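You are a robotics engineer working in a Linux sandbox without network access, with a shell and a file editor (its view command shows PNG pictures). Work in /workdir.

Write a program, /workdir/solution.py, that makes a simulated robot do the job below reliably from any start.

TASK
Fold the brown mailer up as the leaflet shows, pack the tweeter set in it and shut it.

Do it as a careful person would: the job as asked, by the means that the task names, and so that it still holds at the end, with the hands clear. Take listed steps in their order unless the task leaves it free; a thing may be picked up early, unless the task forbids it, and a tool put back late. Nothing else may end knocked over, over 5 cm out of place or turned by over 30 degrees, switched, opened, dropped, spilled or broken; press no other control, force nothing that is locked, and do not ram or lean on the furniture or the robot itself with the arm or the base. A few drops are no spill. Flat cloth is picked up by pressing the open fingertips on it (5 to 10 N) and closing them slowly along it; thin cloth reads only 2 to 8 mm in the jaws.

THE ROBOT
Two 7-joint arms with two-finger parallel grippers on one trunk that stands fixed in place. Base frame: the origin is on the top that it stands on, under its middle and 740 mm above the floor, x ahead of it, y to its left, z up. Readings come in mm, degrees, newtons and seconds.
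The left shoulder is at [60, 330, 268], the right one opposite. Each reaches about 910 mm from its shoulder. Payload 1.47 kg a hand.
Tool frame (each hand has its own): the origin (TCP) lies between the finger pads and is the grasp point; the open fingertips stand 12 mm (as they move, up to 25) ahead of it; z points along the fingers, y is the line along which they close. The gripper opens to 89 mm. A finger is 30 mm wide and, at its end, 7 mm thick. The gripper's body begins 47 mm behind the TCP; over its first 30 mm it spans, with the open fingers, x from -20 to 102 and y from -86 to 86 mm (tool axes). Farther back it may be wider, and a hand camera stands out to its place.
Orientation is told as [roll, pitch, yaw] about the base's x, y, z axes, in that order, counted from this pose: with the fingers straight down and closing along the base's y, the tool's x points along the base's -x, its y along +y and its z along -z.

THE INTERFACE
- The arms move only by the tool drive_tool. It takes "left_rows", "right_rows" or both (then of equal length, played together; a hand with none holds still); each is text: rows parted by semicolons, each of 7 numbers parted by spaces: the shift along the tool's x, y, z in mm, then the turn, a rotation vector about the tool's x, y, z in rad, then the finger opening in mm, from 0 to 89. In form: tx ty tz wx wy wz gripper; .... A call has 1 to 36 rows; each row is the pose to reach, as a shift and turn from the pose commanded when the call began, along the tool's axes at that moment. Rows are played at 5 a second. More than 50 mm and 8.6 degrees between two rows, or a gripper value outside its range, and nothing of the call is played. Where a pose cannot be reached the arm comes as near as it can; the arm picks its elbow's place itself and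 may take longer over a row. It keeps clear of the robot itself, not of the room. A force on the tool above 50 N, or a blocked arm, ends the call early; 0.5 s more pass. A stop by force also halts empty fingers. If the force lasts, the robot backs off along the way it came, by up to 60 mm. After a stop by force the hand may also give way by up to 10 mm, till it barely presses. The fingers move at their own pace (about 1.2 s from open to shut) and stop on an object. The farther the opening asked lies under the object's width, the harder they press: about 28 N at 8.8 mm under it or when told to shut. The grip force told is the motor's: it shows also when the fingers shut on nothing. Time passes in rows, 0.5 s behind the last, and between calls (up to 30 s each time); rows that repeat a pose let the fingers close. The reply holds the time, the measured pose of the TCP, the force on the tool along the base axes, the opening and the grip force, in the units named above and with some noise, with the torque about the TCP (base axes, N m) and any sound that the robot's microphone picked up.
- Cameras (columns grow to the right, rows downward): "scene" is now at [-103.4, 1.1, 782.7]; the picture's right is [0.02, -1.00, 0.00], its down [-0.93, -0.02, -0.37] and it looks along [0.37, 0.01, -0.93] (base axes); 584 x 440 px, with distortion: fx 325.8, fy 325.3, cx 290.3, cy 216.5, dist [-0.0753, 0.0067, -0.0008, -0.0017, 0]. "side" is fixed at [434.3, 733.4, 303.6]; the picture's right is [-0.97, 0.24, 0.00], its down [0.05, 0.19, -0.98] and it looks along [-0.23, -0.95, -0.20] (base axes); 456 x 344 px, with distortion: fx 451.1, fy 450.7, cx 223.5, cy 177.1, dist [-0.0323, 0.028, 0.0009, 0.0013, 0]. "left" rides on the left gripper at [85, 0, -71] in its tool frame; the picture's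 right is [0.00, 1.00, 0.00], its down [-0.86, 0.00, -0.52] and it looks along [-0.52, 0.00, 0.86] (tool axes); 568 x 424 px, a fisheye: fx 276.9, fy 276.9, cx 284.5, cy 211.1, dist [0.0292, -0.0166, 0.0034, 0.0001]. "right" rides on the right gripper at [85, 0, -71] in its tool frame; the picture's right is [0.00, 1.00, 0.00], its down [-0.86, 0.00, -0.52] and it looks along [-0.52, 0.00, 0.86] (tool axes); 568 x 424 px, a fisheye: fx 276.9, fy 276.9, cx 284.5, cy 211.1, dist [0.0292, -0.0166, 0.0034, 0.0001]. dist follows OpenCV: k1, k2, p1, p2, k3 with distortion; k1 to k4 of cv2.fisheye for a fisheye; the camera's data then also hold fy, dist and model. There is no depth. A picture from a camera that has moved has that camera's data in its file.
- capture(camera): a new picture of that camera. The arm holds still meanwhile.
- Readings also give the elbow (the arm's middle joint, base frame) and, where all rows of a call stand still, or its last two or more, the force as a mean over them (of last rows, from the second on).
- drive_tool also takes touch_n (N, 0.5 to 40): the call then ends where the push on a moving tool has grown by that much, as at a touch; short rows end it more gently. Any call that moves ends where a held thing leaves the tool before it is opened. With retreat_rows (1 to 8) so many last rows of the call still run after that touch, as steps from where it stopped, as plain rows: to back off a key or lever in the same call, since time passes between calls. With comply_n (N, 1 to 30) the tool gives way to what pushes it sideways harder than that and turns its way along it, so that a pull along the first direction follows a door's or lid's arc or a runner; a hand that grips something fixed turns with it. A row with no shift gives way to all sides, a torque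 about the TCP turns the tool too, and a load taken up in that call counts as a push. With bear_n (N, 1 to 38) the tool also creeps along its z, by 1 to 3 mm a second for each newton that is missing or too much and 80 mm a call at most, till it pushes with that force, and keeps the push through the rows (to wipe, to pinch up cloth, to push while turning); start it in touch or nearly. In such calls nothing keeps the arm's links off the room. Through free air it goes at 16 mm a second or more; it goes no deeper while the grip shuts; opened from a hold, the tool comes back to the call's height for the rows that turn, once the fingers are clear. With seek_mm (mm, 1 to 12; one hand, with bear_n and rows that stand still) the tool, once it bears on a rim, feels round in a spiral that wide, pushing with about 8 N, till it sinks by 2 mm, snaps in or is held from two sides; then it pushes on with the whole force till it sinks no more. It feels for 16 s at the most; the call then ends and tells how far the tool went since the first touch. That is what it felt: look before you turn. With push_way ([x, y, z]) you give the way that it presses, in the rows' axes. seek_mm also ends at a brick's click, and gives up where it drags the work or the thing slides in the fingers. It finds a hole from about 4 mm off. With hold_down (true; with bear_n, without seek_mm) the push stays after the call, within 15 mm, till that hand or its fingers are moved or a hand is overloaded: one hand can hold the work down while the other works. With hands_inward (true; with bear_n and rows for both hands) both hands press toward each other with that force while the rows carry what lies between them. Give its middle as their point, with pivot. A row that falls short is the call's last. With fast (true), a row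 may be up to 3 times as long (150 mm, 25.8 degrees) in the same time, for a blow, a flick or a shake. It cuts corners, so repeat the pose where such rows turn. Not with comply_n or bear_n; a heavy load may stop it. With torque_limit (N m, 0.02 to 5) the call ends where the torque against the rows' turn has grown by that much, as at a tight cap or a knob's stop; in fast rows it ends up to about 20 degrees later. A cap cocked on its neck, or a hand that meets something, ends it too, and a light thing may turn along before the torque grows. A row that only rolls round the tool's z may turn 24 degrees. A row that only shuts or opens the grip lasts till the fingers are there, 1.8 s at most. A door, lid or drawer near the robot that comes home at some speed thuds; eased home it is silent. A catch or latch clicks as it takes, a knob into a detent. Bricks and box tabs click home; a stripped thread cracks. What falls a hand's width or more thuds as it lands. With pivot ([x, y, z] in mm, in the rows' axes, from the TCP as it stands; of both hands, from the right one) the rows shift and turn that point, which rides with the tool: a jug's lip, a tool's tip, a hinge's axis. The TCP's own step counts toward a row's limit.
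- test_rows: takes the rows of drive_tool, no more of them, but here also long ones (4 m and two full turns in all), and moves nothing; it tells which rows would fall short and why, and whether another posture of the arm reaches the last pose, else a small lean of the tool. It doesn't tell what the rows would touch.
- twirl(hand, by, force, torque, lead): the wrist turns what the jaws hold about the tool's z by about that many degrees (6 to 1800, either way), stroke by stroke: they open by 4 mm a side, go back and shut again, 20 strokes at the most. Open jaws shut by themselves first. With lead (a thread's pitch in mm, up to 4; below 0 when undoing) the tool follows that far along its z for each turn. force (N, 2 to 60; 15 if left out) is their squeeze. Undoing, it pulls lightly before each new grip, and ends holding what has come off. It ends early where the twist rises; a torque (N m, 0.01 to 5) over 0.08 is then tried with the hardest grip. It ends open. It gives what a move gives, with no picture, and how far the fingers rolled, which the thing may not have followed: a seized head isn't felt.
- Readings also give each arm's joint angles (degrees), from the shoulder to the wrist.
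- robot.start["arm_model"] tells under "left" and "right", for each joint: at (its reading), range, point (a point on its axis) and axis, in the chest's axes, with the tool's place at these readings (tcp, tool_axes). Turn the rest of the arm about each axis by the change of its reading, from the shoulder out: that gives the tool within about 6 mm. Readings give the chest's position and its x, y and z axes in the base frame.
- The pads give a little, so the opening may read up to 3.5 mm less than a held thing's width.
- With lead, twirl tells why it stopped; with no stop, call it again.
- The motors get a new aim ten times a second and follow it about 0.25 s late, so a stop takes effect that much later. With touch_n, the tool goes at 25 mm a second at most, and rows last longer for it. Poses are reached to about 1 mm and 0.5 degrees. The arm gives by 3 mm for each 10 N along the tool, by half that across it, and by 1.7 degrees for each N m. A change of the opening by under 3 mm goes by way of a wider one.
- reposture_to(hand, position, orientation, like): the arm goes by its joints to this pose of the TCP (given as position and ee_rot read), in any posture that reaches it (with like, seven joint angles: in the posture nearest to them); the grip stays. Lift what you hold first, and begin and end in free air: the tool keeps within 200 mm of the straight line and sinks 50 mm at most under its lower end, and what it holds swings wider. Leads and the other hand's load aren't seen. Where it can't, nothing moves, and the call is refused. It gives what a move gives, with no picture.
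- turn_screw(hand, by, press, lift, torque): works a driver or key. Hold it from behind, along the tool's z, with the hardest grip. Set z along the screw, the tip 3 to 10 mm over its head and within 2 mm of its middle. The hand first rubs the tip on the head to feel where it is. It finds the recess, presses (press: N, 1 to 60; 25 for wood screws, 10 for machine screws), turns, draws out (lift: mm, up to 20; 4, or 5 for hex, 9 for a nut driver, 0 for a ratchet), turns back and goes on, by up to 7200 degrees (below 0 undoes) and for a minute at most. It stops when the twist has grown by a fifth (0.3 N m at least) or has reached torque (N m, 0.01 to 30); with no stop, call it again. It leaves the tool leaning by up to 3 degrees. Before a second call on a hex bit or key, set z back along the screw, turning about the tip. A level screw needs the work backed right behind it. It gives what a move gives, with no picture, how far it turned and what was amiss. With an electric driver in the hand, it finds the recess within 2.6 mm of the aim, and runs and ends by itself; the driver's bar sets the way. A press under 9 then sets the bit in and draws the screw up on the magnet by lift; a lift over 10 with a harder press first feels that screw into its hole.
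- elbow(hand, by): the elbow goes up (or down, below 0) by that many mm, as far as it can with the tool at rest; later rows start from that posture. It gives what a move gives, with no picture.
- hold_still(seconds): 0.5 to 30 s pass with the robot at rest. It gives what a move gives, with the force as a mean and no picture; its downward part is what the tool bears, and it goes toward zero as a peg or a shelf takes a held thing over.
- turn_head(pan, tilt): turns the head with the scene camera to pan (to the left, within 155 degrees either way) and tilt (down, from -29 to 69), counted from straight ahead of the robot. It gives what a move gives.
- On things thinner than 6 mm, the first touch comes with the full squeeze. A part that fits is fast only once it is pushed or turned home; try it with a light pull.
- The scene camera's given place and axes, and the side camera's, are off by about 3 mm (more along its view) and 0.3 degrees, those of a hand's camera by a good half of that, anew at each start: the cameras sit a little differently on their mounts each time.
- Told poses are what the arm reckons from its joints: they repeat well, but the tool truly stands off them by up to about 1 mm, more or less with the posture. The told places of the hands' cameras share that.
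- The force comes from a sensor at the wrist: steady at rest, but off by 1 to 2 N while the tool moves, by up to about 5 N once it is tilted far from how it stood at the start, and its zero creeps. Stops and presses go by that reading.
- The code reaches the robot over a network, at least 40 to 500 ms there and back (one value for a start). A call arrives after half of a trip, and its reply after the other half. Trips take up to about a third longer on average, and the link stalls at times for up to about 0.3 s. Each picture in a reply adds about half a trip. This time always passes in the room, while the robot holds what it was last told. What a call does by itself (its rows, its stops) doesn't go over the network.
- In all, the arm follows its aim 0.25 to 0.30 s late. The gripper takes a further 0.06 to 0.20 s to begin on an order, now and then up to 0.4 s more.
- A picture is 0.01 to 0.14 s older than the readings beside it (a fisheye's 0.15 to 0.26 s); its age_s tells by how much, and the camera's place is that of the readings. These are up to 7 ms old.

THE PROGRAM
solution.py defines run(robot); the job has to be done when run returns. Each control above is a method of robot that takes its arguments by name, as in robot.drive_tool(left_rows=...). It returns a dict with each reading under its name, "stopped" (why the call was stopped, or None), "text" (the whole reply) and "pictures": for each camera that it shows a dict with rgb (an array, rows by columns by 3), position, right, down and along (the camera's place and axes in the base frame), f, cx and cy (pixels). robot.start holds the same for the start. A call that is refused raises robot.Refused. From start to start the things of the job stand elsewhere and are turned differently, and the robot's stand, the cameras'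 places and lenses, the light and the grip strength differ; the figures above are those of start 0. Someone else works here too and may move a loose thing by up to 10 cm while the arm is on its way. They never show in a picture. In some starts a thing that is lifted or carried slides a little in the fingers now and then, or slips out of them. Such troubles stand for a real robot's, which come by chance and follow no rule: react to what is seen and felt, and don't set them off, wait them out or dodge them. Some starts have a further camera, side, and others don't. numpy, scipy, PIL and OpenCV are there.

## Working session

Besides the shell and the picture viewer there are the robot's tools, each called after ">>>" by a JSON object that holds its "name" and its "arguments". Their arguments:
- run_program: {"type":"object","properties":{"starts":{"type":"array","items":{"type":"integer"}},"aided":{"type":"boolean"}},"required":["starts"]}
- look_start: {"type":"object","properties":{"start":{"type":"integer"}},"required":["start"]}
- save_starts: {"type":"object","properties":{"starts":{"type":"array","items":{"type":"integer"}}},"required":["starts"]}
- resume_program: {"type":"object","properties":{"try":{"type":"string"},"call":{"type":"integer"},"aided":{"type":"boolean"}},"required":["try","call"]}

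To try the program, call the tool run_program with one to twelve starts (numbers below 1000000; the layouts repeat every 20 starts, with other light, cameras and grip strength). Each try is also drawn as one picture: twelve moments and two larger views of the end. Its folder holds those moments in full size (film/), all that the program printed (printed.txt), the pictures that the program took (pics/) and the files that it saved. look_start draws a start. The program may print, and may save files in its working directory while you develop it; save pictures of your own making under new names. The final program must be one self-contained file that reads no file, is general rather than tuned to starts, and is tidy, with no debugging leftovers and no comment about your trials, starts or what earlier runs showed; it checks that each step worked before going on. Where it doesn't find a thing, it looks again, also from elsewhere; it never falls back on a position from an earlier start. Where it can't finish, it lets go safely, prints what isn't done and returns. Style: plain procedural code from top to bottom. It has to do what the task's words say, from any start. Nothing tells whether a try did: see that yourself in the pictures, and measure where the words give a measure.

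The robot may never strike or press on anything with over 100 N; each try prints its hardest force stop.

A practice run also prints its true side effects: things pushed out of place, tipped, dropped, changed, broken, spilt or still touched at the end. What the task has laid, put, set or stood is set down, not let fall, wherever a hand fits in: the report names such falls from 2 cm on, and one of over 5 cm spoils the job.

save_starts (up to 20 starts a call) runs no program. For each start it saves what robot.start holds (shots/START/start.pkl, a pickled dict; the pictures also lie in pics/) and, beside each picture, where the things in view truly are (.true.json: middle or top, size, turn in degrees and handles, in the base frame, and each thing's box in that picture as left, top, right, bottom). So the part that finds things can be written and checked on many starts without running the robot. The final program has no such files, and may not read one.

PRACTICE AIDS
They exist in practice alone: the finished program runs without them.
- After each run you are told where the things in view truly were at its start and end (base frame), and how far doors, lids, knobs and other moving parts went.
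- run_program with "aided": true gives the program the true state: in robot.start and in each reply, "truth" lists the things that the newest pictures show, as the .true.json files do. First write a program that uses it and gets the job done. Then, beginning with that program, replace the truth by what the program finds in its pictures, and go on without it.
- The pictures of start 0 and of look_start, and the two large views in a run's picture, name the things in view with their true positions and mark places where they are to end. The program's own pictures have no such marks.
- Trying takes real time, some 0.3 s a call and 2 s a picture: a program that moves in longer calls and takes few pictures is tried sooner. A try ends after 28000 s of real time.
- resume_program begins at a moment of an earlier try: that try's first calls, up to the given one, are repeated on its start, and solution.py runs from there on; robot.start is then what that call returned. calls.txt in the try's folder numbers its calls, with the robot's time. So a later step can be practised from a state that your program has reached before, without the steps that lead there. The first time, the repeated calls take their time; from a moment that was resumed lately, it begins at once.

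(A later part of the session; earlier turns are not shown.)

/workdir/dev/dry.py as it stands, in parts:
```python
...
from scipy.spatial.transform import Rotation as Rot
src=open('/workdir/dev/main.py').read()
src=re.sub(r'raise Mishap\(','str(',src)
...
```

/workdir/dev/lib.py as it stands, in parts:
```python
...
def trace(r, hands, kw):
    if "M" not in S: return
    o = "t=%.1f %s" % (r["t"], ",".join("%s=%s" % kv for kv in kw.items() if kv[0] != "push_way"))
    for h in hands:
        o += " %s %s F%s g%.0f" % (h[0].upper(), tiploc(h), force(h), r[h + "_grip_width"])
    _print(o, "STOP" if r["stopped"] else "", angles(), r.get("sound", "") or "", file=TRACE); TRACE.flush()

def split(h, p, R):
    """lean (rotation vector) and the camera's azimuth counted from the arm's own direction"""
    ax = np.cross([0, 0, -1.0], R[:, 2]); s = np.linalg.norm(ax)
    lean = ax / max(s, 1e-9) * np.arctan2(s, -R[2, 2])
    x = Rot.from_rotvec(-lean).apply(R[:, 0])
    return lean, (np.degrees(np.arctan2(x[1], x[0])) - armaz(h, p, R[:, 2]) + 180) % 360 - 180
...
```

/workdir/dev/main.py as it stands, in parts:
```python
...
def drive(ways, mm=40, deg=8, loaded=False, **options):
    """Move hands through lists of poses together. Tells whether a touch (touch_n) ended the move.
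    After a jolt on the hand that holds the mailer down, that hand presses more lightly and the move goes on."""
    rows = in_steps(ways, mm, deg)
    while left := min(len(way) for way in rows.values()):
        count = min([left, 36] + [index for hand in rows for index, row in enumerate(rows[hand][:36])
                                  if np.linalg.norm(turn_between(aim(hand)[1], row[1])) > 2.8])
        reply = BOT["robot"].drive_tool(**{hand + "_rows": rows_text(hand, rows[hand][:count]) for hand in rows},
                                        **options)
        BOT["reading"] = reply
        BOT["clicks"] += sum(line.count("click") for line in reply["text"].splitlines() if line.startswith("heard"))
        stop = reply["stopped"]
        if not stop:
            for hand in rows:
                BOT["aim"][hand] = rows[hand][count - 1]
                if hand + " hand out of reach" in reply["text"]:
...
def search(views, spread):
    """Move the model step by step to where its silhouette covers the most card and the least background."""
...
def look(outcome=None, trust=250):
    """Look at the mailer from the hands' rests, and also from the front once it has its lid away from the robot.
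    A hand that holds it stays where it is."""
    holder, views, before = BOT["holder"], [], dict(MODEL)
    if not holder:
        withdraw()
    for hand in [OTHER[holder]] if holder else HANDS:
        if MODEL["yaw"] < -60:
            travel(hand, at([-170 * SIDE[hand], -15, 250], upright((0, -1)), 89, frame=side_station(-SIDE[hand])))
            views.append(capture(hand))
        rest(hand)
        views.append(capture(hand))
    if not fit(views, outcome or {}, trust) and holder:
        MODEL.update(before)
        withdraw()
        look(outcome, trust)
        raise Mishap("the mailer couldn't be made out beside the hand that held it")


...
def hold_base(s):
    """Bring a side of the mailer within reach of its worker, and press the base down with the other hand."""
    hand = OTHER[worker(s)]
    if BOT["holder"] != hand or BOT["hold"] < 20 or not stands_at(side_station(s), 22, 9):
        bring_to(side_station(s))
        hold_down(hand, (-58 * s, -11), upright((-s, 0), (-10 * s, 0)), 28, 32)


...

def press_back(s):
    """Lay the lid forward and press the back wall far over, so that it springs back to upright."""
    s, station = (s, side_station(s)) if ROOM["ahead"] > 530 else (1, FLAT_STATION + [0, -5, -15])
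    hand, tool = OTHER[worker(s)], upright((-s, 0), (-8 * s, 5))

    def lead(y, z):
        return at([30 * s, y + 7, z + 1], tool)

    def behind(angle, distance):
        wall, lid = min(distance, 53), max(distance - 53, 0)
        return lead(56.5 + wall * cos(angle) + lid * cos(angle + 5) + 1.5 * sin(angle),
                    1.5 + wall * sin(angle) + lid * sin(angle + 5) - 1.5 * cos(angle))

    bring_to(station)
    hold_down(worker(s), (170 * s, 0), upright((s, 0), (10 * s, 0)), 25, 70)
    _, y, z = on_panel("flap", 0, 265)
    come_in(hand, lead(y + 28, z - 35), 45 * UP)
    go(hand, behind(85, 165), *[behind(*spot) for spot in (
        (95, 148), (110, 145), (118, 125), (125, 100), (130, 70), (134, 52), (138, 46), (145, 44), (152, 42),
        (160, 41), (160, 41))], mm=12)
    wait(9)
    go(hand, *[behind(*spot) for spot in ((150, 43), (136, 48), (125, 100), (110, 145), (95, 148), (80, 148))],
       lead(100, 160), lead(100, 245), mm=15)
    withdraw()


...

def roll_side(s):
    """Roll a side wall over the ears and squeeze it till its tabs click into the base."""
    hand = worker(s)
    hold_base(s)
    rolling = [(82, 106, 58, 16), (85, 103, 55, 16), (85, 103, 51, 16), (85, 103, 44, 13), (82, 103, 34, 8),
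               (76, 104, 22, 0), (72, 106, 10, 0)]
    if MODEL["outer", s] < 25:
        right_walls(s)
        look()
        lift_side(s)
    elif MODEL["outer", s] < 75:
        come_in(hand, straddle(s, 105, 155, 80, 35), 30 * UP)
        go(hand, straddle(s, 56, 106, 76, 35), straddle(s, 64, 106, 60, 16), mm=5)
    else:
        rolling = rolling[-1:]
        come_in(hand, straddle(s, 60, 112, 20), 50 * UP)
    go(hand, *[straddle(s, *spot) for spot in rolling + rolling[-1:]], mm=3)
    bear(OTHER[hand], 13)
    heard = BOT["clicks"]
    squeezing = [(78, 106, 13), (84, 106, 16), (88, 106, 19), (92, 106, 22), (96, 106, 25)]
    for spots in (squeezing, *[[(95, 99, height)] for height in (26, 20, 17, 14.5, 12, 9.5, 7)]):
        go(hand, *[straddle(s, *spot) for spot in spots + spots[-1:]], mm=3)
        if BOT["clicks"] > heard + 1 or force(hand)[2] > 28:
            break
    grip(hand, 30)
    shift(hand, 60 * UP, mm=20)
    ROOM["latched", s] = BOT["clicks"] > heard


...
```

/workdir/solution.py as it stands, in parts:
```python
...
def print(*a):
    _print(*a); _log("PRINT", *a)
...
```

View /workdir/dev/plan.png

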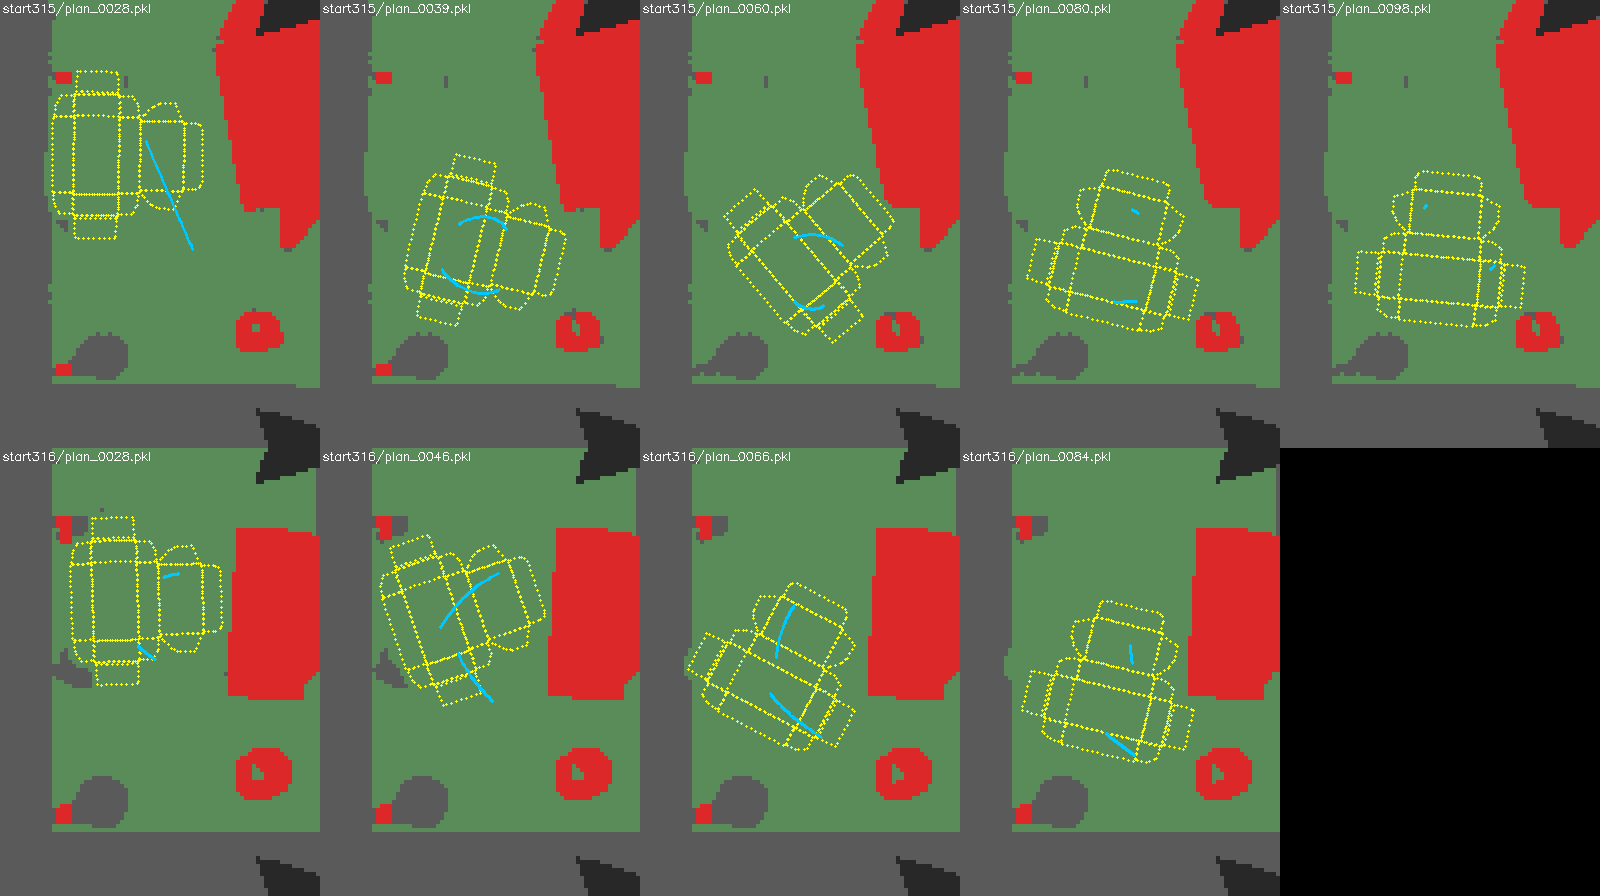

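```bash
cd /workdir; cp dev/final_b.py solution.py; grep -n "^def " dev/p4.py; python3 - <<'E'
import re
s=open('/workdir/dev/main.py').read()
for n in ('capture','bring_to','side_station','press_back','roll_side'):
    t=s[s.index('def %s('%n):]; e=re.search(r'\n\n\n',t).start(); print(t[:e]+'\n')
E
grep -n "no edge" -B22 -A6 dev/p4.py | head -60
```

```text
3:def worker(s):
8:def side_station(s):
13:def hold_down(hand, point, tool, newtons, opening=0):
30:def hold_base(s):
38:def pinch(hand):
44:def pinch_front(hand, x, tool):
54:def hold_front(hand):
63:def plan_slide(station):
80:def bring_to(station, mm=13, deg=5):
103:def touch_table(hand, edge, way, tool):
118:def press_edge(hand, way, newtons, zero):
133:def fold_edge(hand, hinge, edge, way, length, tools, top, dwell):
161:def fold_front():
168:def raise_flap():
177:def raise_back():
211:def press_back(s):
239:def ear_pose(s, end, angle, back=0):
254:def fold_ear(s, end):
264:def right_walls(s):
276:def lift_side(s):
305:def straddle(s, inner, outer, height, lean=0):
312:def roll_side(s):
343:def wing_pose(s, x, y, opening, z=120):
348:def fold_wing(s):
364:def along_lid(lid, flap, distance, hinge):
370:def fold_tuck(s):
391:def pack_tweeter(s):
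419:def check_packing():
424:def tweeter_inside():
428:def tweeter_packed():
435:def flap_pose(s, lid, flap, up=0):
443:def lid_pose(s, lid, distance, clear=0):
450:def shut_lid(s):
def capture(hand):
    return read_view(BOT["robot"].capture(camera=hand)["pictures"][hand], hand, measured(OTHER[hand]))

def bring_to(station, mm=13, deg=5):
    """Slide the mailer to a station by its front wall."""
    if not stands_at(station, mm, deg):
        hand, x, tool, frames = plan_slide(station)
        ROOM["balked"].append(hand)
        point = pinch_front(hand, x, tool)
        poses = [pinch_at(point + 0.5 * UP, tool, 0, frame) for frame in frames]
        tweeter, inside = ROOM["tweeter"] - place(), tweeter_inside()
        try:
            for part in (poses[:5], poses[5:10], poses[10:]):
                go(hand, *part, mm=15, deg=4, loaded=True)
                lift_elbow(hand)
        finally:
            reached = frames[np.argmin([np.linalg.norm(pose[0] - aim(hand)[0]) for pose in poses])]
            if inside:
                ROOM["tweeter"] = reached + rot("z", reached[2] - MODEL["yaw"]) @ tweeter
            MODEL.update(zip(PLACE, reached))
        ROOM["balked"] = []
        withdraw()

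def side_station(s):
    """The place for work on a side: lid away from the robot, and as far out as the table and what is on it allow."""
    return np.array([ROOM["work x"], 50.0 * s, -90.0])

def press_back(s):
    """Lay the lid forward and press the back wall far over, so that it springs back to upright."""
    s, station = (s, side_station(s)) if ROOM["ahead"] > 530 else (1, FLAT_STATION + [0, -5, -15])
    hand, tool = OTHER[worker(s)], upright((-s, 0), (-8 * s, 5))

    def lead(y, z):
        return at([30 * s, y + 7, z + 1], tool)

    def behind(angle, distance):
        wall, lid = min(distance, 53), max(distance - 53, 0)
        return lead(56.5 + wall * cos(angle) + lid * cos(angle + 5) + 1.5 * sin(angle),
                    1.5 + wall * sin(angle) + lid * sin(angle + 5) - 1.5 * cos(angle))

    bring_to(station)
    hold_down(worker(s), (170 * s, 0), upright((s, 0), (10 * s, 0)), 25, 70)
    _, y, z = on_panel("flap", 0, 265)
    come_in(hand, lead(y + 28, z - 35), 45 * UP)
    go(hand, behind(85, 165), *[behind(*spot) for spot in (
        (95, 148), (110, 145), (118, 125), (125, 100), (130, 70), (134, 52), (138, 46), (145, 44), (152, 42),
        (160, 41), (160, 41))], mm=12)
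    wait(9)
    go(hand, *[behind(*spot) for spot in ((150, 43), (136, 48), (125, 100), (110, 145), (95, 148), (80, 148))],
       lead(100, 160), lead(100, 245), mm=15)
    withdraw()

def roll_side(s):
    """Roll a side wall over the ears and squeeze it till its tabs click into the base."""
    hand = worker(s)
    hold_base(s)
    rolling = [(82, 106, 58, 16), (85, 103, 55, 16), (85, 103, 51, 16), (85, 103, 44, 13), (82, 103, 34, 8),
               (76, 104, 22, 0), (72, 106, 10, 0)]
    if MODEL["outer", s] < 25:
        right_walls(s)
        look()
        lift_side(s)
    elif MODEL["outer", s] < 75:
        come_in(hand, straddle(s, 105, 155, 80, 35), 30 * UP)
        go(hand, straddle(s, 56, 106, 76, 35), straddle(s, 64, 106, 60, 16), mm=5)
    else:
        rolling = rolling[-1:]
        come_in(hand, straddle(s, 60, 112, 20), 50 * UP)
    go(hand, *[straddle(s, *spot) for spot in rolling + rolling[-1:]], mm=3)
    bear(OTHER[hand], 13)
    heard = BOT["clicks"]
    squeezing = [(78, 106, 13), (84, 106, 16), (88, 106, 19), (92, 106, 22), (96, 106, 25)]
    for spots in (squeezing, *[[(95, 99, height)] for height in (26, 20, 17, 14.5, 12, 9.5, 7)]):
        go(hand, *[straddle(s, *spot) for spot in spots + spots[-1:]], mm=3)
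        if BOT["clicks"] > heard + 1 or force(hand)[2] > 28:
            break
    grip(hand, 30)
    shift(hand, 60 * UP, mm=20)
    ROOM["latched", s] = BOT["clicks"] > heard

108-    for _ in range(3):
109-        go(hand, side_at(outside - 1.5 * UP, tool, way[:2]), mm=1, touch_n=2)
110-        if fingertips(hand)[2] < 2.3 + np.abs(aim(hand)[1][2, :2]) @ [15, 7]:
111-            shift(hand, 0.3 * UP)
112-            return zero
113-        if (force(hand) - zero)[2] > 3:
114-            break
115-    raise Mishap("the fingers came down on the card")
116-
117-
118-def press_edge(hand, way, newtons, zero):
119-    """Go ahead till the fingers push on an edge with about this force."""
120-    origin, push = aim(hand)[0], 0
121-    for _ in range(10):
122-        if push < 1:
123-            shift(hand, 12 * way, mm=1, touch_n=3)
124-        go(hand, *[moved(aim(hand), way * min(5, (newtons - push) / 2.8))] * 2)
125-        push = (zero - force(hand)) @ way
126-        if push > 0.85 * newtons:
127-            return
128-        if np.linalg.norm(aim(hand)[0] - origin) > 25:
129-            break
130:    raise Mishap("the fingers found no edge to push on")
131-
132-
133-def fold_edge(hand, hinge, edge, way, length, tools, top, dwell):
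134-    """Fold a flat panel over to top degrees by its free edge, which friction alone lifts off the table."""
135-    edge, way = np.array([*edge, 0.0]), np.array([*way, 0.0])
136-    crease = edge + length * way + 1.5 * UP
```

View /workdir/runs/072_start316/film.png

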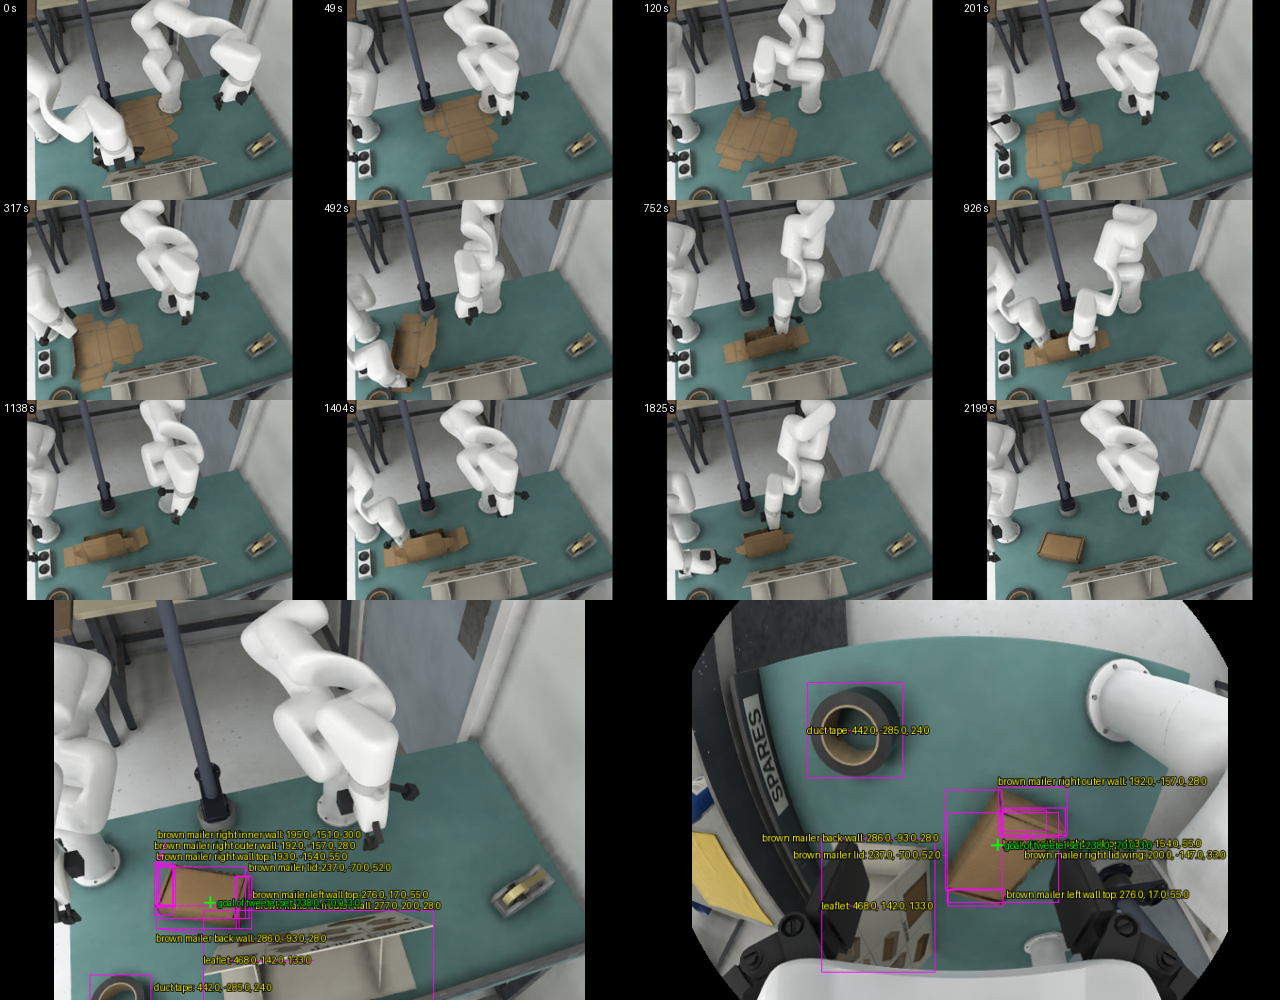

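```bash
cd /workdir; sed -n 1,37p dev/p4.py; sed -n 103,158p dev/p4.py | head -14; sed -n 133,158p dev/p4.py; sed -n 264,303p dev/p4.py; awk '$2>1020 && $2<1200' runs/072_start316/calls.txt | awk '{printf "%s %s %s; ", $1,$2,$4}' | sed 's/drive_tool/d/g'; echo;  grep capture runs/072_start316/calls.txt | awk '$2>900 && $2<1700 {printf "%s@%s ", $1,$2}'; ls runs/072_start316/pics/*.png | xargs -n1 basename | tr '\n' ' '
```

```text
# ---------------------------------------------------------------- holding and moving the mailer

def worker(s):
    """The hand that works on a side of the mailer at the side stations."""
    return "right" if s > 0 else "left"


def side_station(s):
    """The place for work on a side: lid away from the robot, and as far out as the table and what is on it allow."""
    return np.array([ROOM["work x"], 50.0 * s, -90.0])


def hold_down(hand, point, tool, newtons, opening=0):
    """Press a panel on the table, without pushing it sideways, and look where that left the mailer."""
    withdraw()
    come_in(hand, at([*point, 14], tool, opening), 45 * UP)
    zero = force(hand)
    if not go(hand, at([*point, -3], tool, opening), mm=2, touch_n=3):
        raise Mishap("there was nothing under the fingers")
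    for share in (0.35, 0.7, 1, 1, 1, 1):
        x, y, z = force(hand) - zero
        if z > 0.85 * newtons and np.hypot(x, y) < 1.5:
            break
        bear(hand, share * newtons, (0.5 * x, 0.5 * y, 0))
    look()
    if np.linalg.norm(fingertips(hand)[:2] - point) > 12 or (force(hand) - zero)[2] < 0.6 * newtons:
        raise Mishap("the hold on the mailer failed")


def hold_base(s):
    """Bring a side of the mailer within reach of its worker, and press the base down with the other hand."""
    hand = OTHER[worker(s)]
    if BOT["holder"] != hand or BOT["hold"] < 20 or not stands_at(side_station(s), 22, 9):
        bring_to(side_station(s))
        hold_down(hand, (-58 * s, -11), upright((-s, 0), (-10 * s, 0)), 28, 32)


def touch_table(hand, edge, way, tool):
    """Set the fingers' narrow side down just off an edge, a hair above the table. Gives the force at rest."""
    outside = edge - 8 * way
    come_in(hand, side_at(outside + 7 * UP, tool, way[:2]), 20 * UP)
    zero = force(hand)
    for _ in range(3):
        go(hand, side_at(outside - 1.5 * UP, tool, way[:2]), mm=1, touch_n=2)
        if fingertips(hand)[2] < 2.3 + np.abs(aim(hand)[1][2, :2]) @ [15, 7]:
            shift(hand, 0.3 * UP)
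            return zero
        if (force(hand) - zero)[2] > 3:
            break
    raise Mishap("the fingers came down on the card")

def fold_edge(hand, hinge, edge, way, length, tools, top, dwell):
    """Fold a flat panel over to top degrees by its free edge, which friction alone lifts off the table."""
    edge, way = np.array([*edge, 0.0]), np.array([*way, 0.0])
    crease = edge + length * way + 1.5 * UP

    def push(angle):
        if angle < 90:
            ahead, height = np.interp(angle, [20, 60], [3, 0.5]) - length * cos(angle), length * sin(angle) - 10
        else:
            ahead, height = 0.5 * sin(angle) - (length - 10) * cos(angle), (length - 10) * sin(angle) - 1.5 * cos(angle)
        return side_at(crease + ahead * way + height * UP, blend(*tools, np.interp(angle, [50, 100], [0, 1])), way[:2])

    if MODEL[hinge] < 15:
        zero = touch_table(hand, edge, way, tools[0])
        low = aim(hand)
        press_edge(hand, way, 18, zero)
        go(hand, *[moved(aim(hand), length * ((1 - cos(a)) * way + sin(a) * UP)) for a in (8, 16, 24, 30)])
        go(hand, moved(low, 15 * UP), low)
        press_edge(hand, way, 9, zero)
    else:
        come_in(hand, moved(push(max(MODEL[hinge], 20)), -12 * way), 25 * UP)
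    go(hand, *[push(a) for a in (20, 26, 33, 40, *range(50, top, 10), top, top) if a > MODEL[hinge]])
    if dwell:
        wait(dwell)
    back = top / 2 - 15
    go(hand, *[push(a) for a in np.arange(top, back, -12)], push(back), moved(push(back), 10 * (UP - way)))
def right_walls(s):
    """Push the front and back walls upright, so that their ears lie in the side wall's fold."""
    hand, front, back = worker(s), upright((0, -1), (5 * s, 5)), upright((0, -1), (10 * s, 0))
    travel(hand, side_at([60 * s, -88, 35], front, (0, 1)))
    go(hand, *[side_at([60 * s, y, z], front, (0, 1)) for y, z in ((-58, 35), (-58, 35), (-80, 35))], mm=10)
    behind = on_panel("flap", 0, 265)[1] + 30
    go(hand, side_at([60 * s, -80, 100], front, (0, 1)), *[side_at([x * s, y, z], back, (0, -1)) for x, y, z in (
        (160, -40, 215), (160, behind, 215), (60, behind, 160))])
    go(hand, *[side_at([60 * s, y, 160], back, (0, -1)) for y in (46, 46, behind)], mm=15)
    go(hand, *[side_at([160 * s, y, 215], back, (0, -1)) for y in (behind, 0)])


def lift_side(s):
    """Lift the three side panels by their free edge and lay the inner wall over the ears."""
    hand, way = worker(s), np.array([-s, 0, 0.0])

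    def lift(start, angles, newtons):
        origin, more = aim(hand), 0
        for angle in angles:
            length = 110 - more - np.interp(angle - start, [0, 14], [0, 1.8])
            go(hand, moved(origin, way * (110 * cos(start) - length * cos(angle))
                           + UP * (length * sin(angle) - 110 * sin(start))), mm=4)
            push = (force(hand) - zero) @ (UP * sin(angle) - way * cos(angle))
            more += np.clip((newtons - push) / 4, -1, 1)

    def lead(x, z, turn=1):
        tool = upright((-s * cos(90 * turn), -sin(90 * turn)), (0, 8 * (1 - turn)))
        return at([s * (x + np.abs(tool[0, :2]) @ [15, 7]), -12 * turn, z], tool)

    zero = touch_table(hand, np.array([208.5 * s, 0, 0]), way, upright((-s, 0), (0, 8)))
    low = aim(hand)
    press_edge(hand, way, 11, zero)
    lift(0, (5, 11, 17, 24), 10)
    go(hand, moved(low, 30 * UP), moved(low, 0.3 * UP))
    press_edge(hand, way, 3.5, zero)
    lift(6, (12, 20, 32, 48, 66), 2.5)
    go(hand, *[lead(*spot) for spot in (
        (128, 88, 0.33), (114, 88, 0.67), (100, 86), (85, 84), (72, 76), (64, 66), (62, 60))], mm=12)
    go(hand, *[straddle(s, 69, 69 + gap, 60, gap / 3) for gap in range(5, 51, 5)], straddle(s, 75, 112, 60, 16))

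476 1020.9 d; 477 1023.0 d; 478 1025.5 d; 479 1027.0 reposture_to; 480 1030.9 d; 481 1032.0 elbow; 482 1034.5 d; 483 1036.4 d; 484 1038.1 d; 485 1039.7 d; 486 1041.4 d; 487 1043.1 d; 488 1044.9 d; 489 1049.9 reposture_to; 490 1052.4 d; 491 1052.5 capture; 492 1055.0 d; 493 1060.0 reposture_to; 494 1061.5 d; 495 1061.6 capture; 496 1066.4 reposture_to; 497 1068.2 d; 498 1071.5 d; 499 1073.6 d; 500 1077.0 d; 501 1079.5 d; 502 1081.4 d; 503 1083.1 d; 504 1083.2 capture; 505 1085.8 d; 506 1090.8 reposture_to; 507 1092.2 d; 508 1092.4 capture; 509 1096.3 reposture_to; 510 1099.3 d; 511 1100.8 d; 512 1103.3 d; 513 1104.1 d; 514 1107.2 d; 515 1108.3 d; 516 1109.3 d; 517 1110.4 d; 518 1111.5 d; 519 1112.5 d; 520 1113.8 d; 521 1115.9 d; 522 1118.2 d; 523 1121.7 reposture_to; 524 1123.2 d; 525 1124.8 d; 526 1126.1 d; 527 1127.3 d; 528 1129.4 d; 529 1131.9 d; 530 1133.4 reposture_to; 531 1138.4 reposture_to; 532 1140.9 d; 533 1141.0 capture; 534 1143.6 d; 535 1148.5 reposture_to; 536 1150.0 d; 537 1150.2 capture; 538 1155.3 reposture_to; 539 1157.7 d; 540 1157.8 capture; 541 1160.4 d; 542 1165.4 reposture_to; 543 1166.9 d; 544 1167.0 capture; 545 1172.1 d; 546 1173.2 elbow; 547 1175.7 d; 548 1177.7 d; 549 1179.3 d; 550 1181.0 d; 551 1182.7 d; 552 1184.3 d; 553 1189.3 reposture_to; 554 1191.8 d; 555 1192.0 capture; 556 1194.5 d; 557 1199.5 reposture_to; 
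419@907.1 428@929.6 432@938.8 469@1007.3 473@1016.4 491@1052.5 495@1061.6 504@1083.2 508@1092.4 533@1141.0 537@1150.2 540@1157.8 544@1167.0 555@1192.0 559@1201.1 568@1222.5 572@1231.6 597@1280.3 601@1289.4 604@1297.2 608@1306.4 621@1334.8 625@1343.9 634@1365.4 638@1374.7 663@1423.5 667@1432.6 670@1440.2 674@1449.3 686@1476.0 690@1485.2 699@1506.6 703@1515.7 742@1589.8 746@1598.8 775@1663.0 779@1672.1 788@1693.4 000_left.png 000_right.png 000_scene.png 000_side.png 005_left.png 006_right.png 013_left.png 014_right.png 017_right.png 027_right.png 035_left.png 036_right.png 058_left.png 059_right.png 083_left.png 084_right.png 1002_right.png 1005_right.png 1011_right.png 1013_right.png 1019_right.png 104_left.png 105_right.png 1063_left.png 1067_left.png 106_left.png 1070_right.png 1074_right.png 107_right.png 111_left.png 118_left.png 125_right.png 130_right.png 147_right.png 175_left.png 176_right.png 198_left.png 233_left.png 234_right.png 244_left.png 264_left.png 265_right.png 285_left.png 303_left.png 304_right.png 314_left.png 333_left.png 334_right.png 362_right.png 366_right.png 380_right.png 385_right.png 396_right.png 400_right.png 434_left.png 438_left.png 452_left.png 457_left.png 468_left.png 472_left.png 482_left.png 486_left.png 524_left.png 528_left.png 547_left.png 551_left.png 561_left.png 565_left.png 591_left.png 595_left.png 598_right.png 602_right.png 613_left.png 618_left.png 627_left.png 631_left.png 657_left.png 661_left.png 664_right.png 668_right.png 682_left.png 686_left.png 695_left.png 699_left.png 725_left.png 729_left.png 732_right.png 736_right.png 748_left.png 753_left.png 762_left.png 766_left.png 806_left.png 810_left.png 840_right.png 844_right.png 853_right.png 857_right.png 894_right.png 898_right.png 915_right.png 919_right.png 929_right.png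 933_right.png 951_left.png 955_left.png 965_left.png 969_left.png 990_left.png 994_left.png 997_right.png 
```

```bash
cd /workdir; python3 - <<'E'
from PIL import Image, ImageDraw
fs=['547_left','551_left','561_left','565_left','591_left','595_left','613_left','618_left','627_left']
o=Image.new('RGB',(568*3,424*3))
for i,f in enumerate(fs):
    t=Image.open(f'runs/072_start316/pics/{f}.png').convert('RGB'); ImageDraw.Draw(t).text((3,3),f,fill=(255,255,0))
    o.paste(t,((i%3)*568,(i//3)*424))
o.save('dev/v316.png')
E
awk '$1>=572 && $1<=720' runs/072_start316/calls.txt | awk '{printf "%s %.1f %s; ", $1,$2-p,$4; p=$2}' | sed 's/drive_tool/d/g; s/reposture_to/R/g'; echo; grep -l "no edge" runs/*/printed.txt runs/*/log.txt 2>/dev/null
```

```text
572 1231.6 capture; 573 3.8 R; 574 3.1 d; 575 1.4 d; 576 2.4 d; 577 0.8 d; 578 3.2 d; 579 1.0 d; 580 1.1 d; 581 1.1 d; 582 1.0 d; 583 1.1 d; 584 1.3 d; 585 2.1 d; 586 2.2 d; 587 3.6 R; 588 1.5 d; 589 1.6 d; 590 1.4 d; 591 1.2 d; 592 2.2 d; 593 2.4 d; 594 1.6 R; 595 5.0 R; 596 2.5 d; 597 0.1 capture; 598 2.6 d; 599 4.9 R; 600 1.5 d; 601 0.1 capture; 602 5.1 R; 603 2.5 d; 604 0.2 capture; 605 2.5 d; 606 5.1 R; 607 1.5 d; 608 0.1 capture; 609 5.0 d; 610 1.0 elbow; 611 1.2 elbow; 612 2.7 d; 613 1.9 d; 614 1.7 d; 615 1.6 d; 616 1.7 d; 617 2.2 d; 618 1.7 d; 619 5.0 R; 620 2.5 d; 621 0.2 capture; 622 2.5 d; 623 5.0 R; 624 1.5 d; 625 0.1 capture; 626 4.8 R; 627 1.9 d; 628 3.3 d; 629 2.2 d; 630 3.5 d; 631 2.1 d; 632 1.9 d; 633 1.7 d; 634 0.1 capture; 635 2.7 d; 636 5.0 R; 637 1.5 d; 638 0.1 capture; 639 3.8 R; 640 3.2 d; 641 1.5 d; 642 2.4 d; 643 0.9 d; 644 3.1 d; 645 1.0 d; 646 1.3 d; 647 1.1 d; 648 1.1 d; 649 1.1 d; 650 1.3 d; 651 2.0 d; 652 2.3 d; 653 3.5 R; 654 1.5 d; 655 1.6 d; 656 1.1 d; 657 1.2 d; 658 2.1 d; 659 2.5 d; 660 1.6 R;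 661 4.9 R; 662 2.5 d; 663 0.2 capture; 664 2.5 d; 665 5.0 R; 666 1.5 d; 667 0.1 capture; 668 5.0 R; 669 2.5 d; 670 0.1 capture; 671 2.6 d; 672 5.0 R; 673 1.4 d; 674 0.1 capture; 675 4.9 d; 676 1.1 elbow; 677 2.6 d; 678 2.0 d; 679 1.7 d; 680 1.7 d; 681 1.8 d; 682 1.7 d; 683 1.7 d; 684 5.0 R; 685 2.4 d; 686 0.1 capture; 687 2.6 d; 688 5.0 R; 689 1.5 d; 690 0.1 capture; 691 4.8 R; 692 1.8 d; 693 3.3 d; 694 2.1 d; 695 3.5 d; 696 2.2 d; 697 1.9 d; 698 1.7 d; 699 0.1 capture; 700 2.5 d; 701 5.0 R; 702 1.5 d; 703 0.1 capture; 704 3.8 R; 705 3.1 d; 706 1.5 d; 707 2.4 d; 708 0.9 d; 709 3.1 d; 710 1.0 d; 711 1.1 d; 712 1.0 d; 713 1.1 d; 714 1.1 d; 715 1.2 d; 716 1.3 d; 717 1.3 d; 718 1.4 d; 719 1.3 d; 720 3.1 d; 
runs/056_start3/printed.txt
runs/060_start19/printed.txt
runs/060_start3/printed.txt
runs/061_start0/printed.txt
runs/061_start10/printed.txt
runs/061_start19/printed.txt
runs/061_start8/printed.txt
runs/069_start209/printed.txt
runs/072_start316/printed.txt
runs/056_start3/log.txt
runs/060_start19/log.txt
runs/060_start3/log.txt
runs/061_start0/log.txt
runs/061_start10/log.txt
runs/061_start19/log.txt
runs/061_start8/log.txt
```

View /workdir/dev/v316.png

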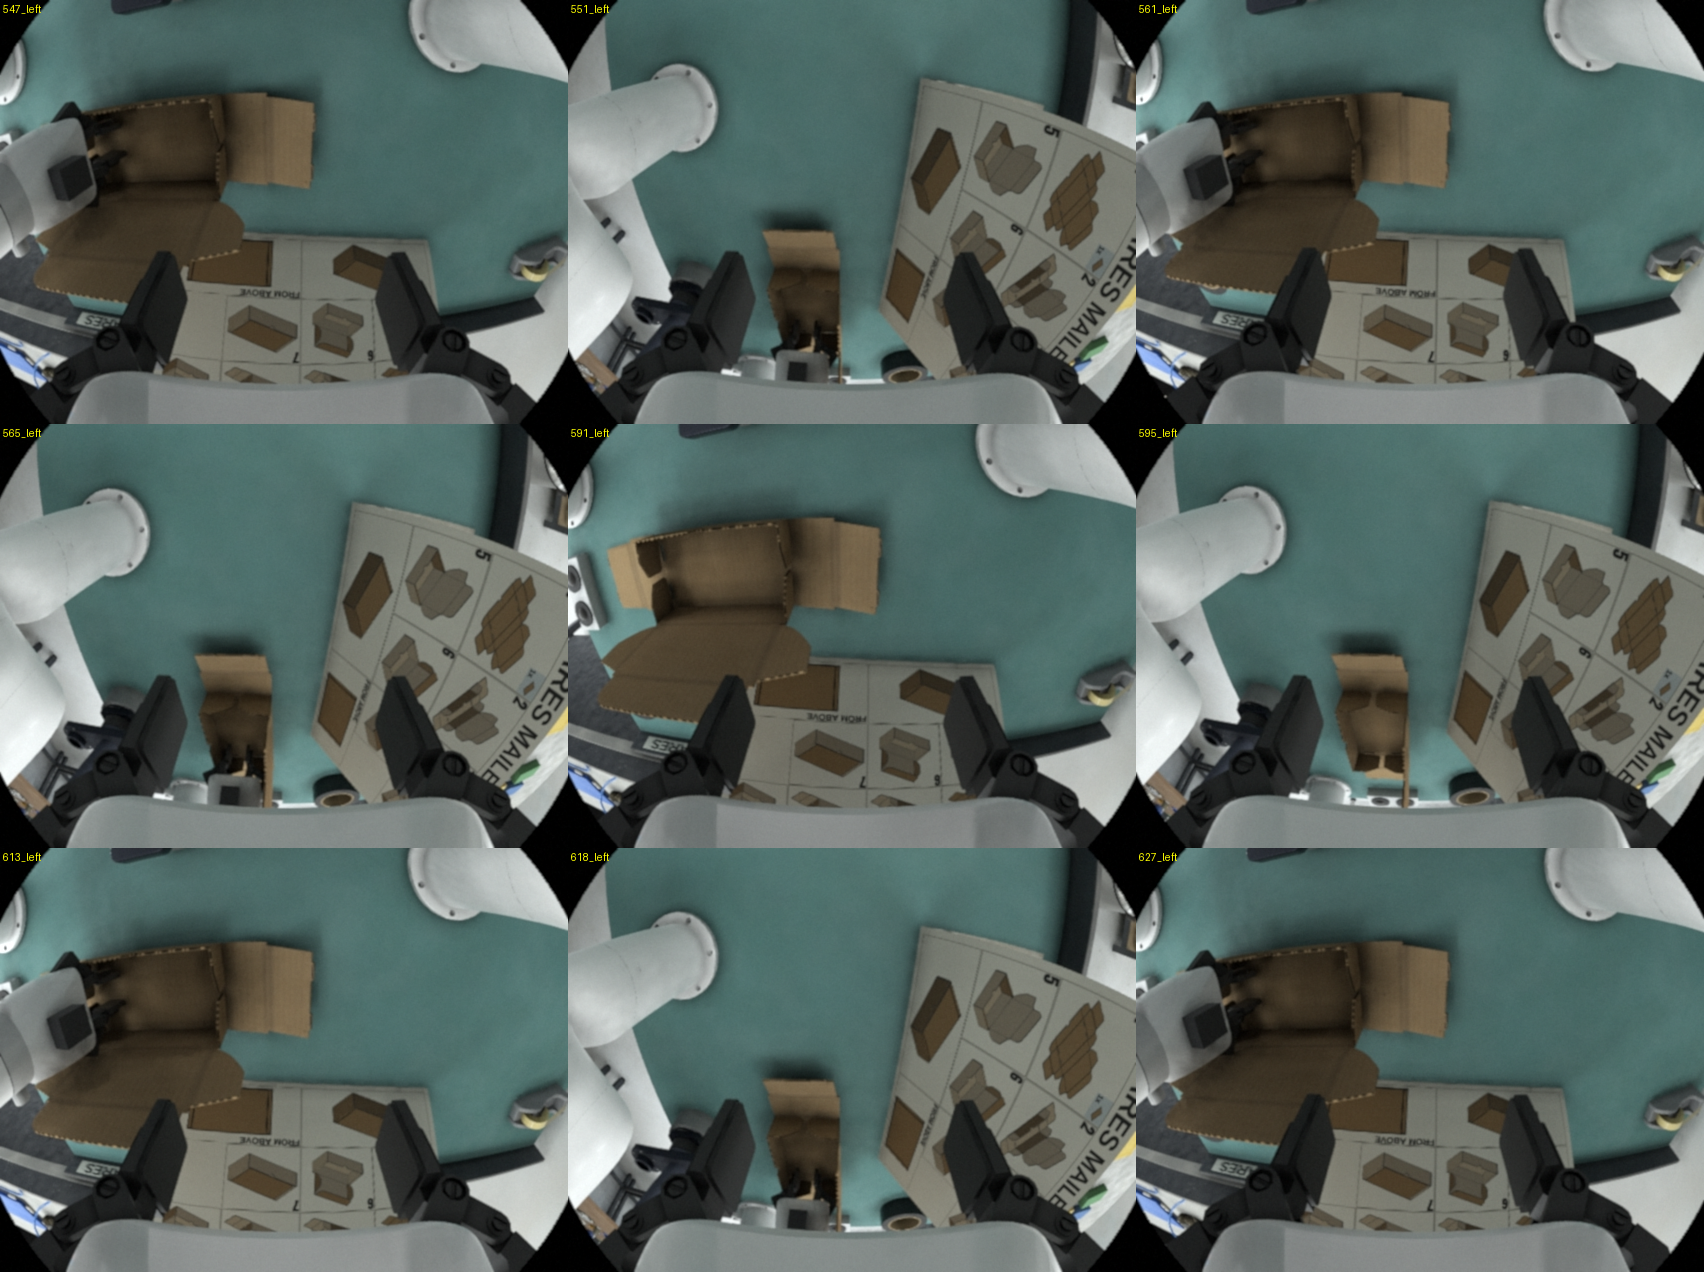

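```bash
cd /workdir; for r in 061_start0 061_start10 061_start19 061_start8; do echo "== $r"; n=$(grep -m1 "no edge" runs/$r/log.txt | cut -d' ' -f1 | tr -d '#'); grep -m1 "no edge" runs/$r/log.txt; dev/tr $r $((n-9)) $n 170; done; echo; python3 - <<'E'
import glob,re
for r in sorted(glob.glob('/workdir/runs/06[2-8]_*/trace.txt')):
    L=open(r).read().split('\n'); o=[]; cur=[]
    for l in L:
        if 'press_edge<lift_side' in l:
            m=re.search(r'[LR]\[(.*?)\] F\[(.*?)\]',l); p=[float(x) for x in m.group(1).split()]; f=[float(x) for x in m.group(2).split()]
            cur.append('%.0f/%.1f'%(abs(p[0]),abs(f[1])))
        elif cur:
            if len(cur)>3: o.append(' '.join(cur))
            cur=[]
    if o: print(r.split('/')[3],' | '.join(o))
E
```

```text
== 061_start0
#243 494 PRINT folding the front wall up: the fingers found no edge to push on; trying again
#234 481.7 press_edge<fold_edge R[41.5 -123.8 1.3] F[0.3 -0.3 -0.3] g0 TOUCH |
#235 483.0 press_edge<fold_edge R[41.4 -123.8 1.3] F[0. -0.7 -0.3] g0 TOUCH |
#236 484.4 press_edge<fold_edge R[41.4 -123.7 1.4] F[0. -0.8 -0.1] g0 TOUCH |
#237 485.8 press_edge<fold_edge R[41.4 -123.7 1.4] F[0.1 -0.8 -0.3] g0 TOUCH |
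#238 487.1 press_edge<fold_edge R[41.5 -123.7 1.4] F[0.2 -0.7 -0.1] g0 TOUCH |
#239 488.5 press_edge<fold_edge R[41.5 -123.7 1.5] F[0.3 -0.7 -0.1] g0 TOUCH |
#240 489.9 press_edge<fold_edge R[41.5 -123.7 1.5] F[0.4 -0.9 -0.2] g0 TOUCH |
#241 491.2 press_edge<fold_edge R[41.6 -123.7 1.6] F[0.5 -0.8 -0.1] g0 TOUCH |
#242 492.5 press_edge<fold_edge R[41.5 -123.7 1.6] F[0.1 -0.9 -0.2] g0 TOUCH |
#243 493.8 press_edge<fold_edge R[41.5 -123.7 1.5] F[-0.1 -0.5 -0.3] g0 TOUCH |
== 061_start10
#228 420 PRINT folding the front wall up: the fingers found no edge to push on; trying again
#219 409.2 press_edge<fold_edge R[42.1 -124.3 1.3] F[0.6 -0.5 0.6] g0 TOUCH |
#220 410.6 press_edge<fold_edge R[42.2 -124.3 1.3] F[0.7 -0.3 0.4] g0 TOUCH |
#221 411.8 press_edge<fold_edge R[42.2 -124.3 1.4] F[0.6 -0.6 0.5] g0 TOUCH |
#222 413.0 press_edge<fold_edge R[42.3 -124.3 1.5] F[0.5 -0.2 0.4] g0 TOUCH |
#223 414.2 press_edge<fold_edge R[42.3 -124.3 1.5] F[0.7 -0.6 0.2] g0 TOUCH |
#224 415.4 press_edge<fold_edge R[42.3 -124.3 1.6] F[0.3 -0.8 0.4] g0 TOUCH |
#225 416.6 press_edge<fold_edge R[42.4 -124.2 1.7] F[0.2 -0.3 0.4] g0 TOUCH |
#226 417.8 press_edge<fold_edge R[42.5 -124.3 1.3] F[0.2 -0.3 0.3] g0 TOUCH |
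#227 419.0 press_edge<fold_edge R[42.4 -124.2 1.3] F[0.3 -0.4 0.1] g0 TOUCH |
#228 420.2 press_edge<fold_edge R[42.5 -124.2 1.4] F[0.4 -0.7 0.1] g0 TOUCH |
== 061_start19
#289 551 PRINT folding the front wall up: the fingers found no edge to push on; trying again
#280 539.5 press_edge<fold_edge R[42. -123.9 0.9] F[0.1 -0.4 -0.2] g0 TOUCH |
#281 540.8 press_edge<fold_edge R[41.9 -123.9 1. ] F[0.1 -0.3 -0.3] g0 TOUCH |
#282 542.1 press_edge<fold_edge R[41.9 -123.9 1. ] F[0. -0.5 -0.4] g0 TOUCH |
#283 543.5 press_edge<fold_edge R[41.9 -123.9 1. ] F[-0.2 -0.2 0. ] g0 TOUCH |
#284 544.8 press_edge<fold_edge R[41.9 -123.9 1. ] F[0. -0.2 -0.4] g0 TOUCH |
#285 546.1 press_edge<fold_edge R[41.8 -123.9 1. ] F[-0.1 -0.2 -0.2] g0 TOUCH |
#286 547.4 press_edge<fold_edge R[41.8 -123.9 1. ] F[0. -0.2 -0.2] g0 TOUCH |
#287 548.7 press_edge<fold_edge R[41.8 -123.9 0.9] F[0.1 -0.4 -0.1] g0 TOUCH |
#288 550.0 press_edge<fold_edge R[41.8 -123.9 0.9] F[-0.1 -0.4 0. ] g0 TOUCH |
#289 551.2 press_edge<fold_edge R[41.8 -123.8 0.9] F[-0.1 -0.2 -0.1] g0 TOUCH |
== 061_start8
#195 347 PRINT folding the front wall up: the fingers found no edge to push on; trying again
#186 336.4 press_edge<fold_edge R[42.3 -125. 1.2] F[0.6 -0.4 0.4] g0 TOUCH | M=201,-143,1
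#187 337.5 press_edge<fold_edge R[42.4 -125.1 1.3] F[0.8 -0.5 0.4] g0 TOUCH |
#188 338.7 press_edge<fold_edge R[42.3 -125. 1.4] F[0.3 -0.1 0.3] g0 TOUCH |
#189 339.9 press_edge<fold_edge R[42.2 -125. 1.4] F[0.5 -0.2 0.3] g0 TOUCH |
#190 341.0 press_edge<fold_edge R[42.4 -125. 1.5] F[0.8 -0.4 0.1] g0 TOUCH |
#191 342.3 press_edge<fold_edge R[42.4 -125. 1.6] F[0.7 -0.4 0.3] g0 TOUCH |
#192 343.4 press_edge<fold_edge R[42.5 -125. 1. ] F[0.7 -0.2 0.4] g0 TOUCH |
#193 344.6 press_edge<fold_edge R[42.4 -125. 1.1] F[0.6 -0. 0.4] g0 TOUCH |
#194 345.8 press_edge<fold_edge R[42.3 -124.9 1.1] F[0.5 -0.3 0.2] g0 TOUCH |
#195 347.0 press_edge<fold_edge R[42.3 -124.9 1.2] F[0.4 -0.3 0.3] g0 TOUCH |

062_start10 228/0.3 224/0.1 224/0.0 224/1.5
062_start19 221/0.1 221/0.9 221/0.7 221/0.9 221/0.2 | 229/0.4 225/0.3 223/0.1 223/2.5 | 222/0.3 222/0.1 222/0.2 222/0.0 222/0.2
066_start15 231/0.5 227/0.4 224/0.0 224/2.3
066_start16 229/0.3 226/0.1 224/0.6 223/0.2 223/2.5 | 229/0.5 226/0.6 224/0.6 222/0.4 222/1.2 | 221/0.9 221/0.1 221/0.2 221/0.1
066_start3 223/0.4 223/0.8 223/0.8 223/0.4
067_start100 228/0.1 224/0.0 222/0.0 222/2.0
067_start101 224/0.0 224/1.5 224/1.4 224/0.5
067_start104 224/0.6 224/1.4 224/1.4 224/0.1 | 231/0.9 227/0.9 223/1.0 222/0.8
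067_start106 231/0.7 229/0.5 225/0.3 225/0.0
067_start108 222/0.5 222/1.5 222/1.4 222/1.2 222/1.8 | 223/0.2 223/0.1 223/0.5 223/0.7
067_start109 228/0.6 224/0.4 223/0.3 223/1.0 | 230/0.1 226/0.0 223/0.1 223/0.7 | 222/0.0 222/0.7 222/0.5 222/1.0
067_start111 222/0.2 222/1.1 222/1.2 222/2.2
067_start113 226/0.7 223/1.0 223/1.0 223/1.8 | 222/1.2 222/1.2 222/1.2 222/1.4
067_start114 228/0.0 224/0.1 222/0.0 222/1.7
067_start118 231/0.4 227/0.3 226/0.5 225/1.2 | 222/0.3 222/0.3 222/0.3 222/0.1
068_start125 222/0.1 222/0.2 222/0.3 222/0.7 | 229/0.5 225/0.5 222/0.5 222/0.7 | 222/0.2 222/0.4 222/0.5 222/1.0
068_start132 231/0.9 227/0.8 224/0.6 223/0.9
068_start134 225/0.5 225/0.4 225/0.0 225/0.2 224/1.9 | 223/0.8 223/0.9 223/0.8 223/1.4
068_start136 230/0.1 226/0.1 224/0.1 224/2.4 | 227/0.7 224/2.4 224/3.4 224/3.6 | 224/1.0 224/1.0 224/1.1 224/1.0
068_start137 229/0.8 225/1.1 223/0.7 223/0.8
068_start139 231/0.1 228/0.3 224/0.4 223/2.4 223/2.4
```

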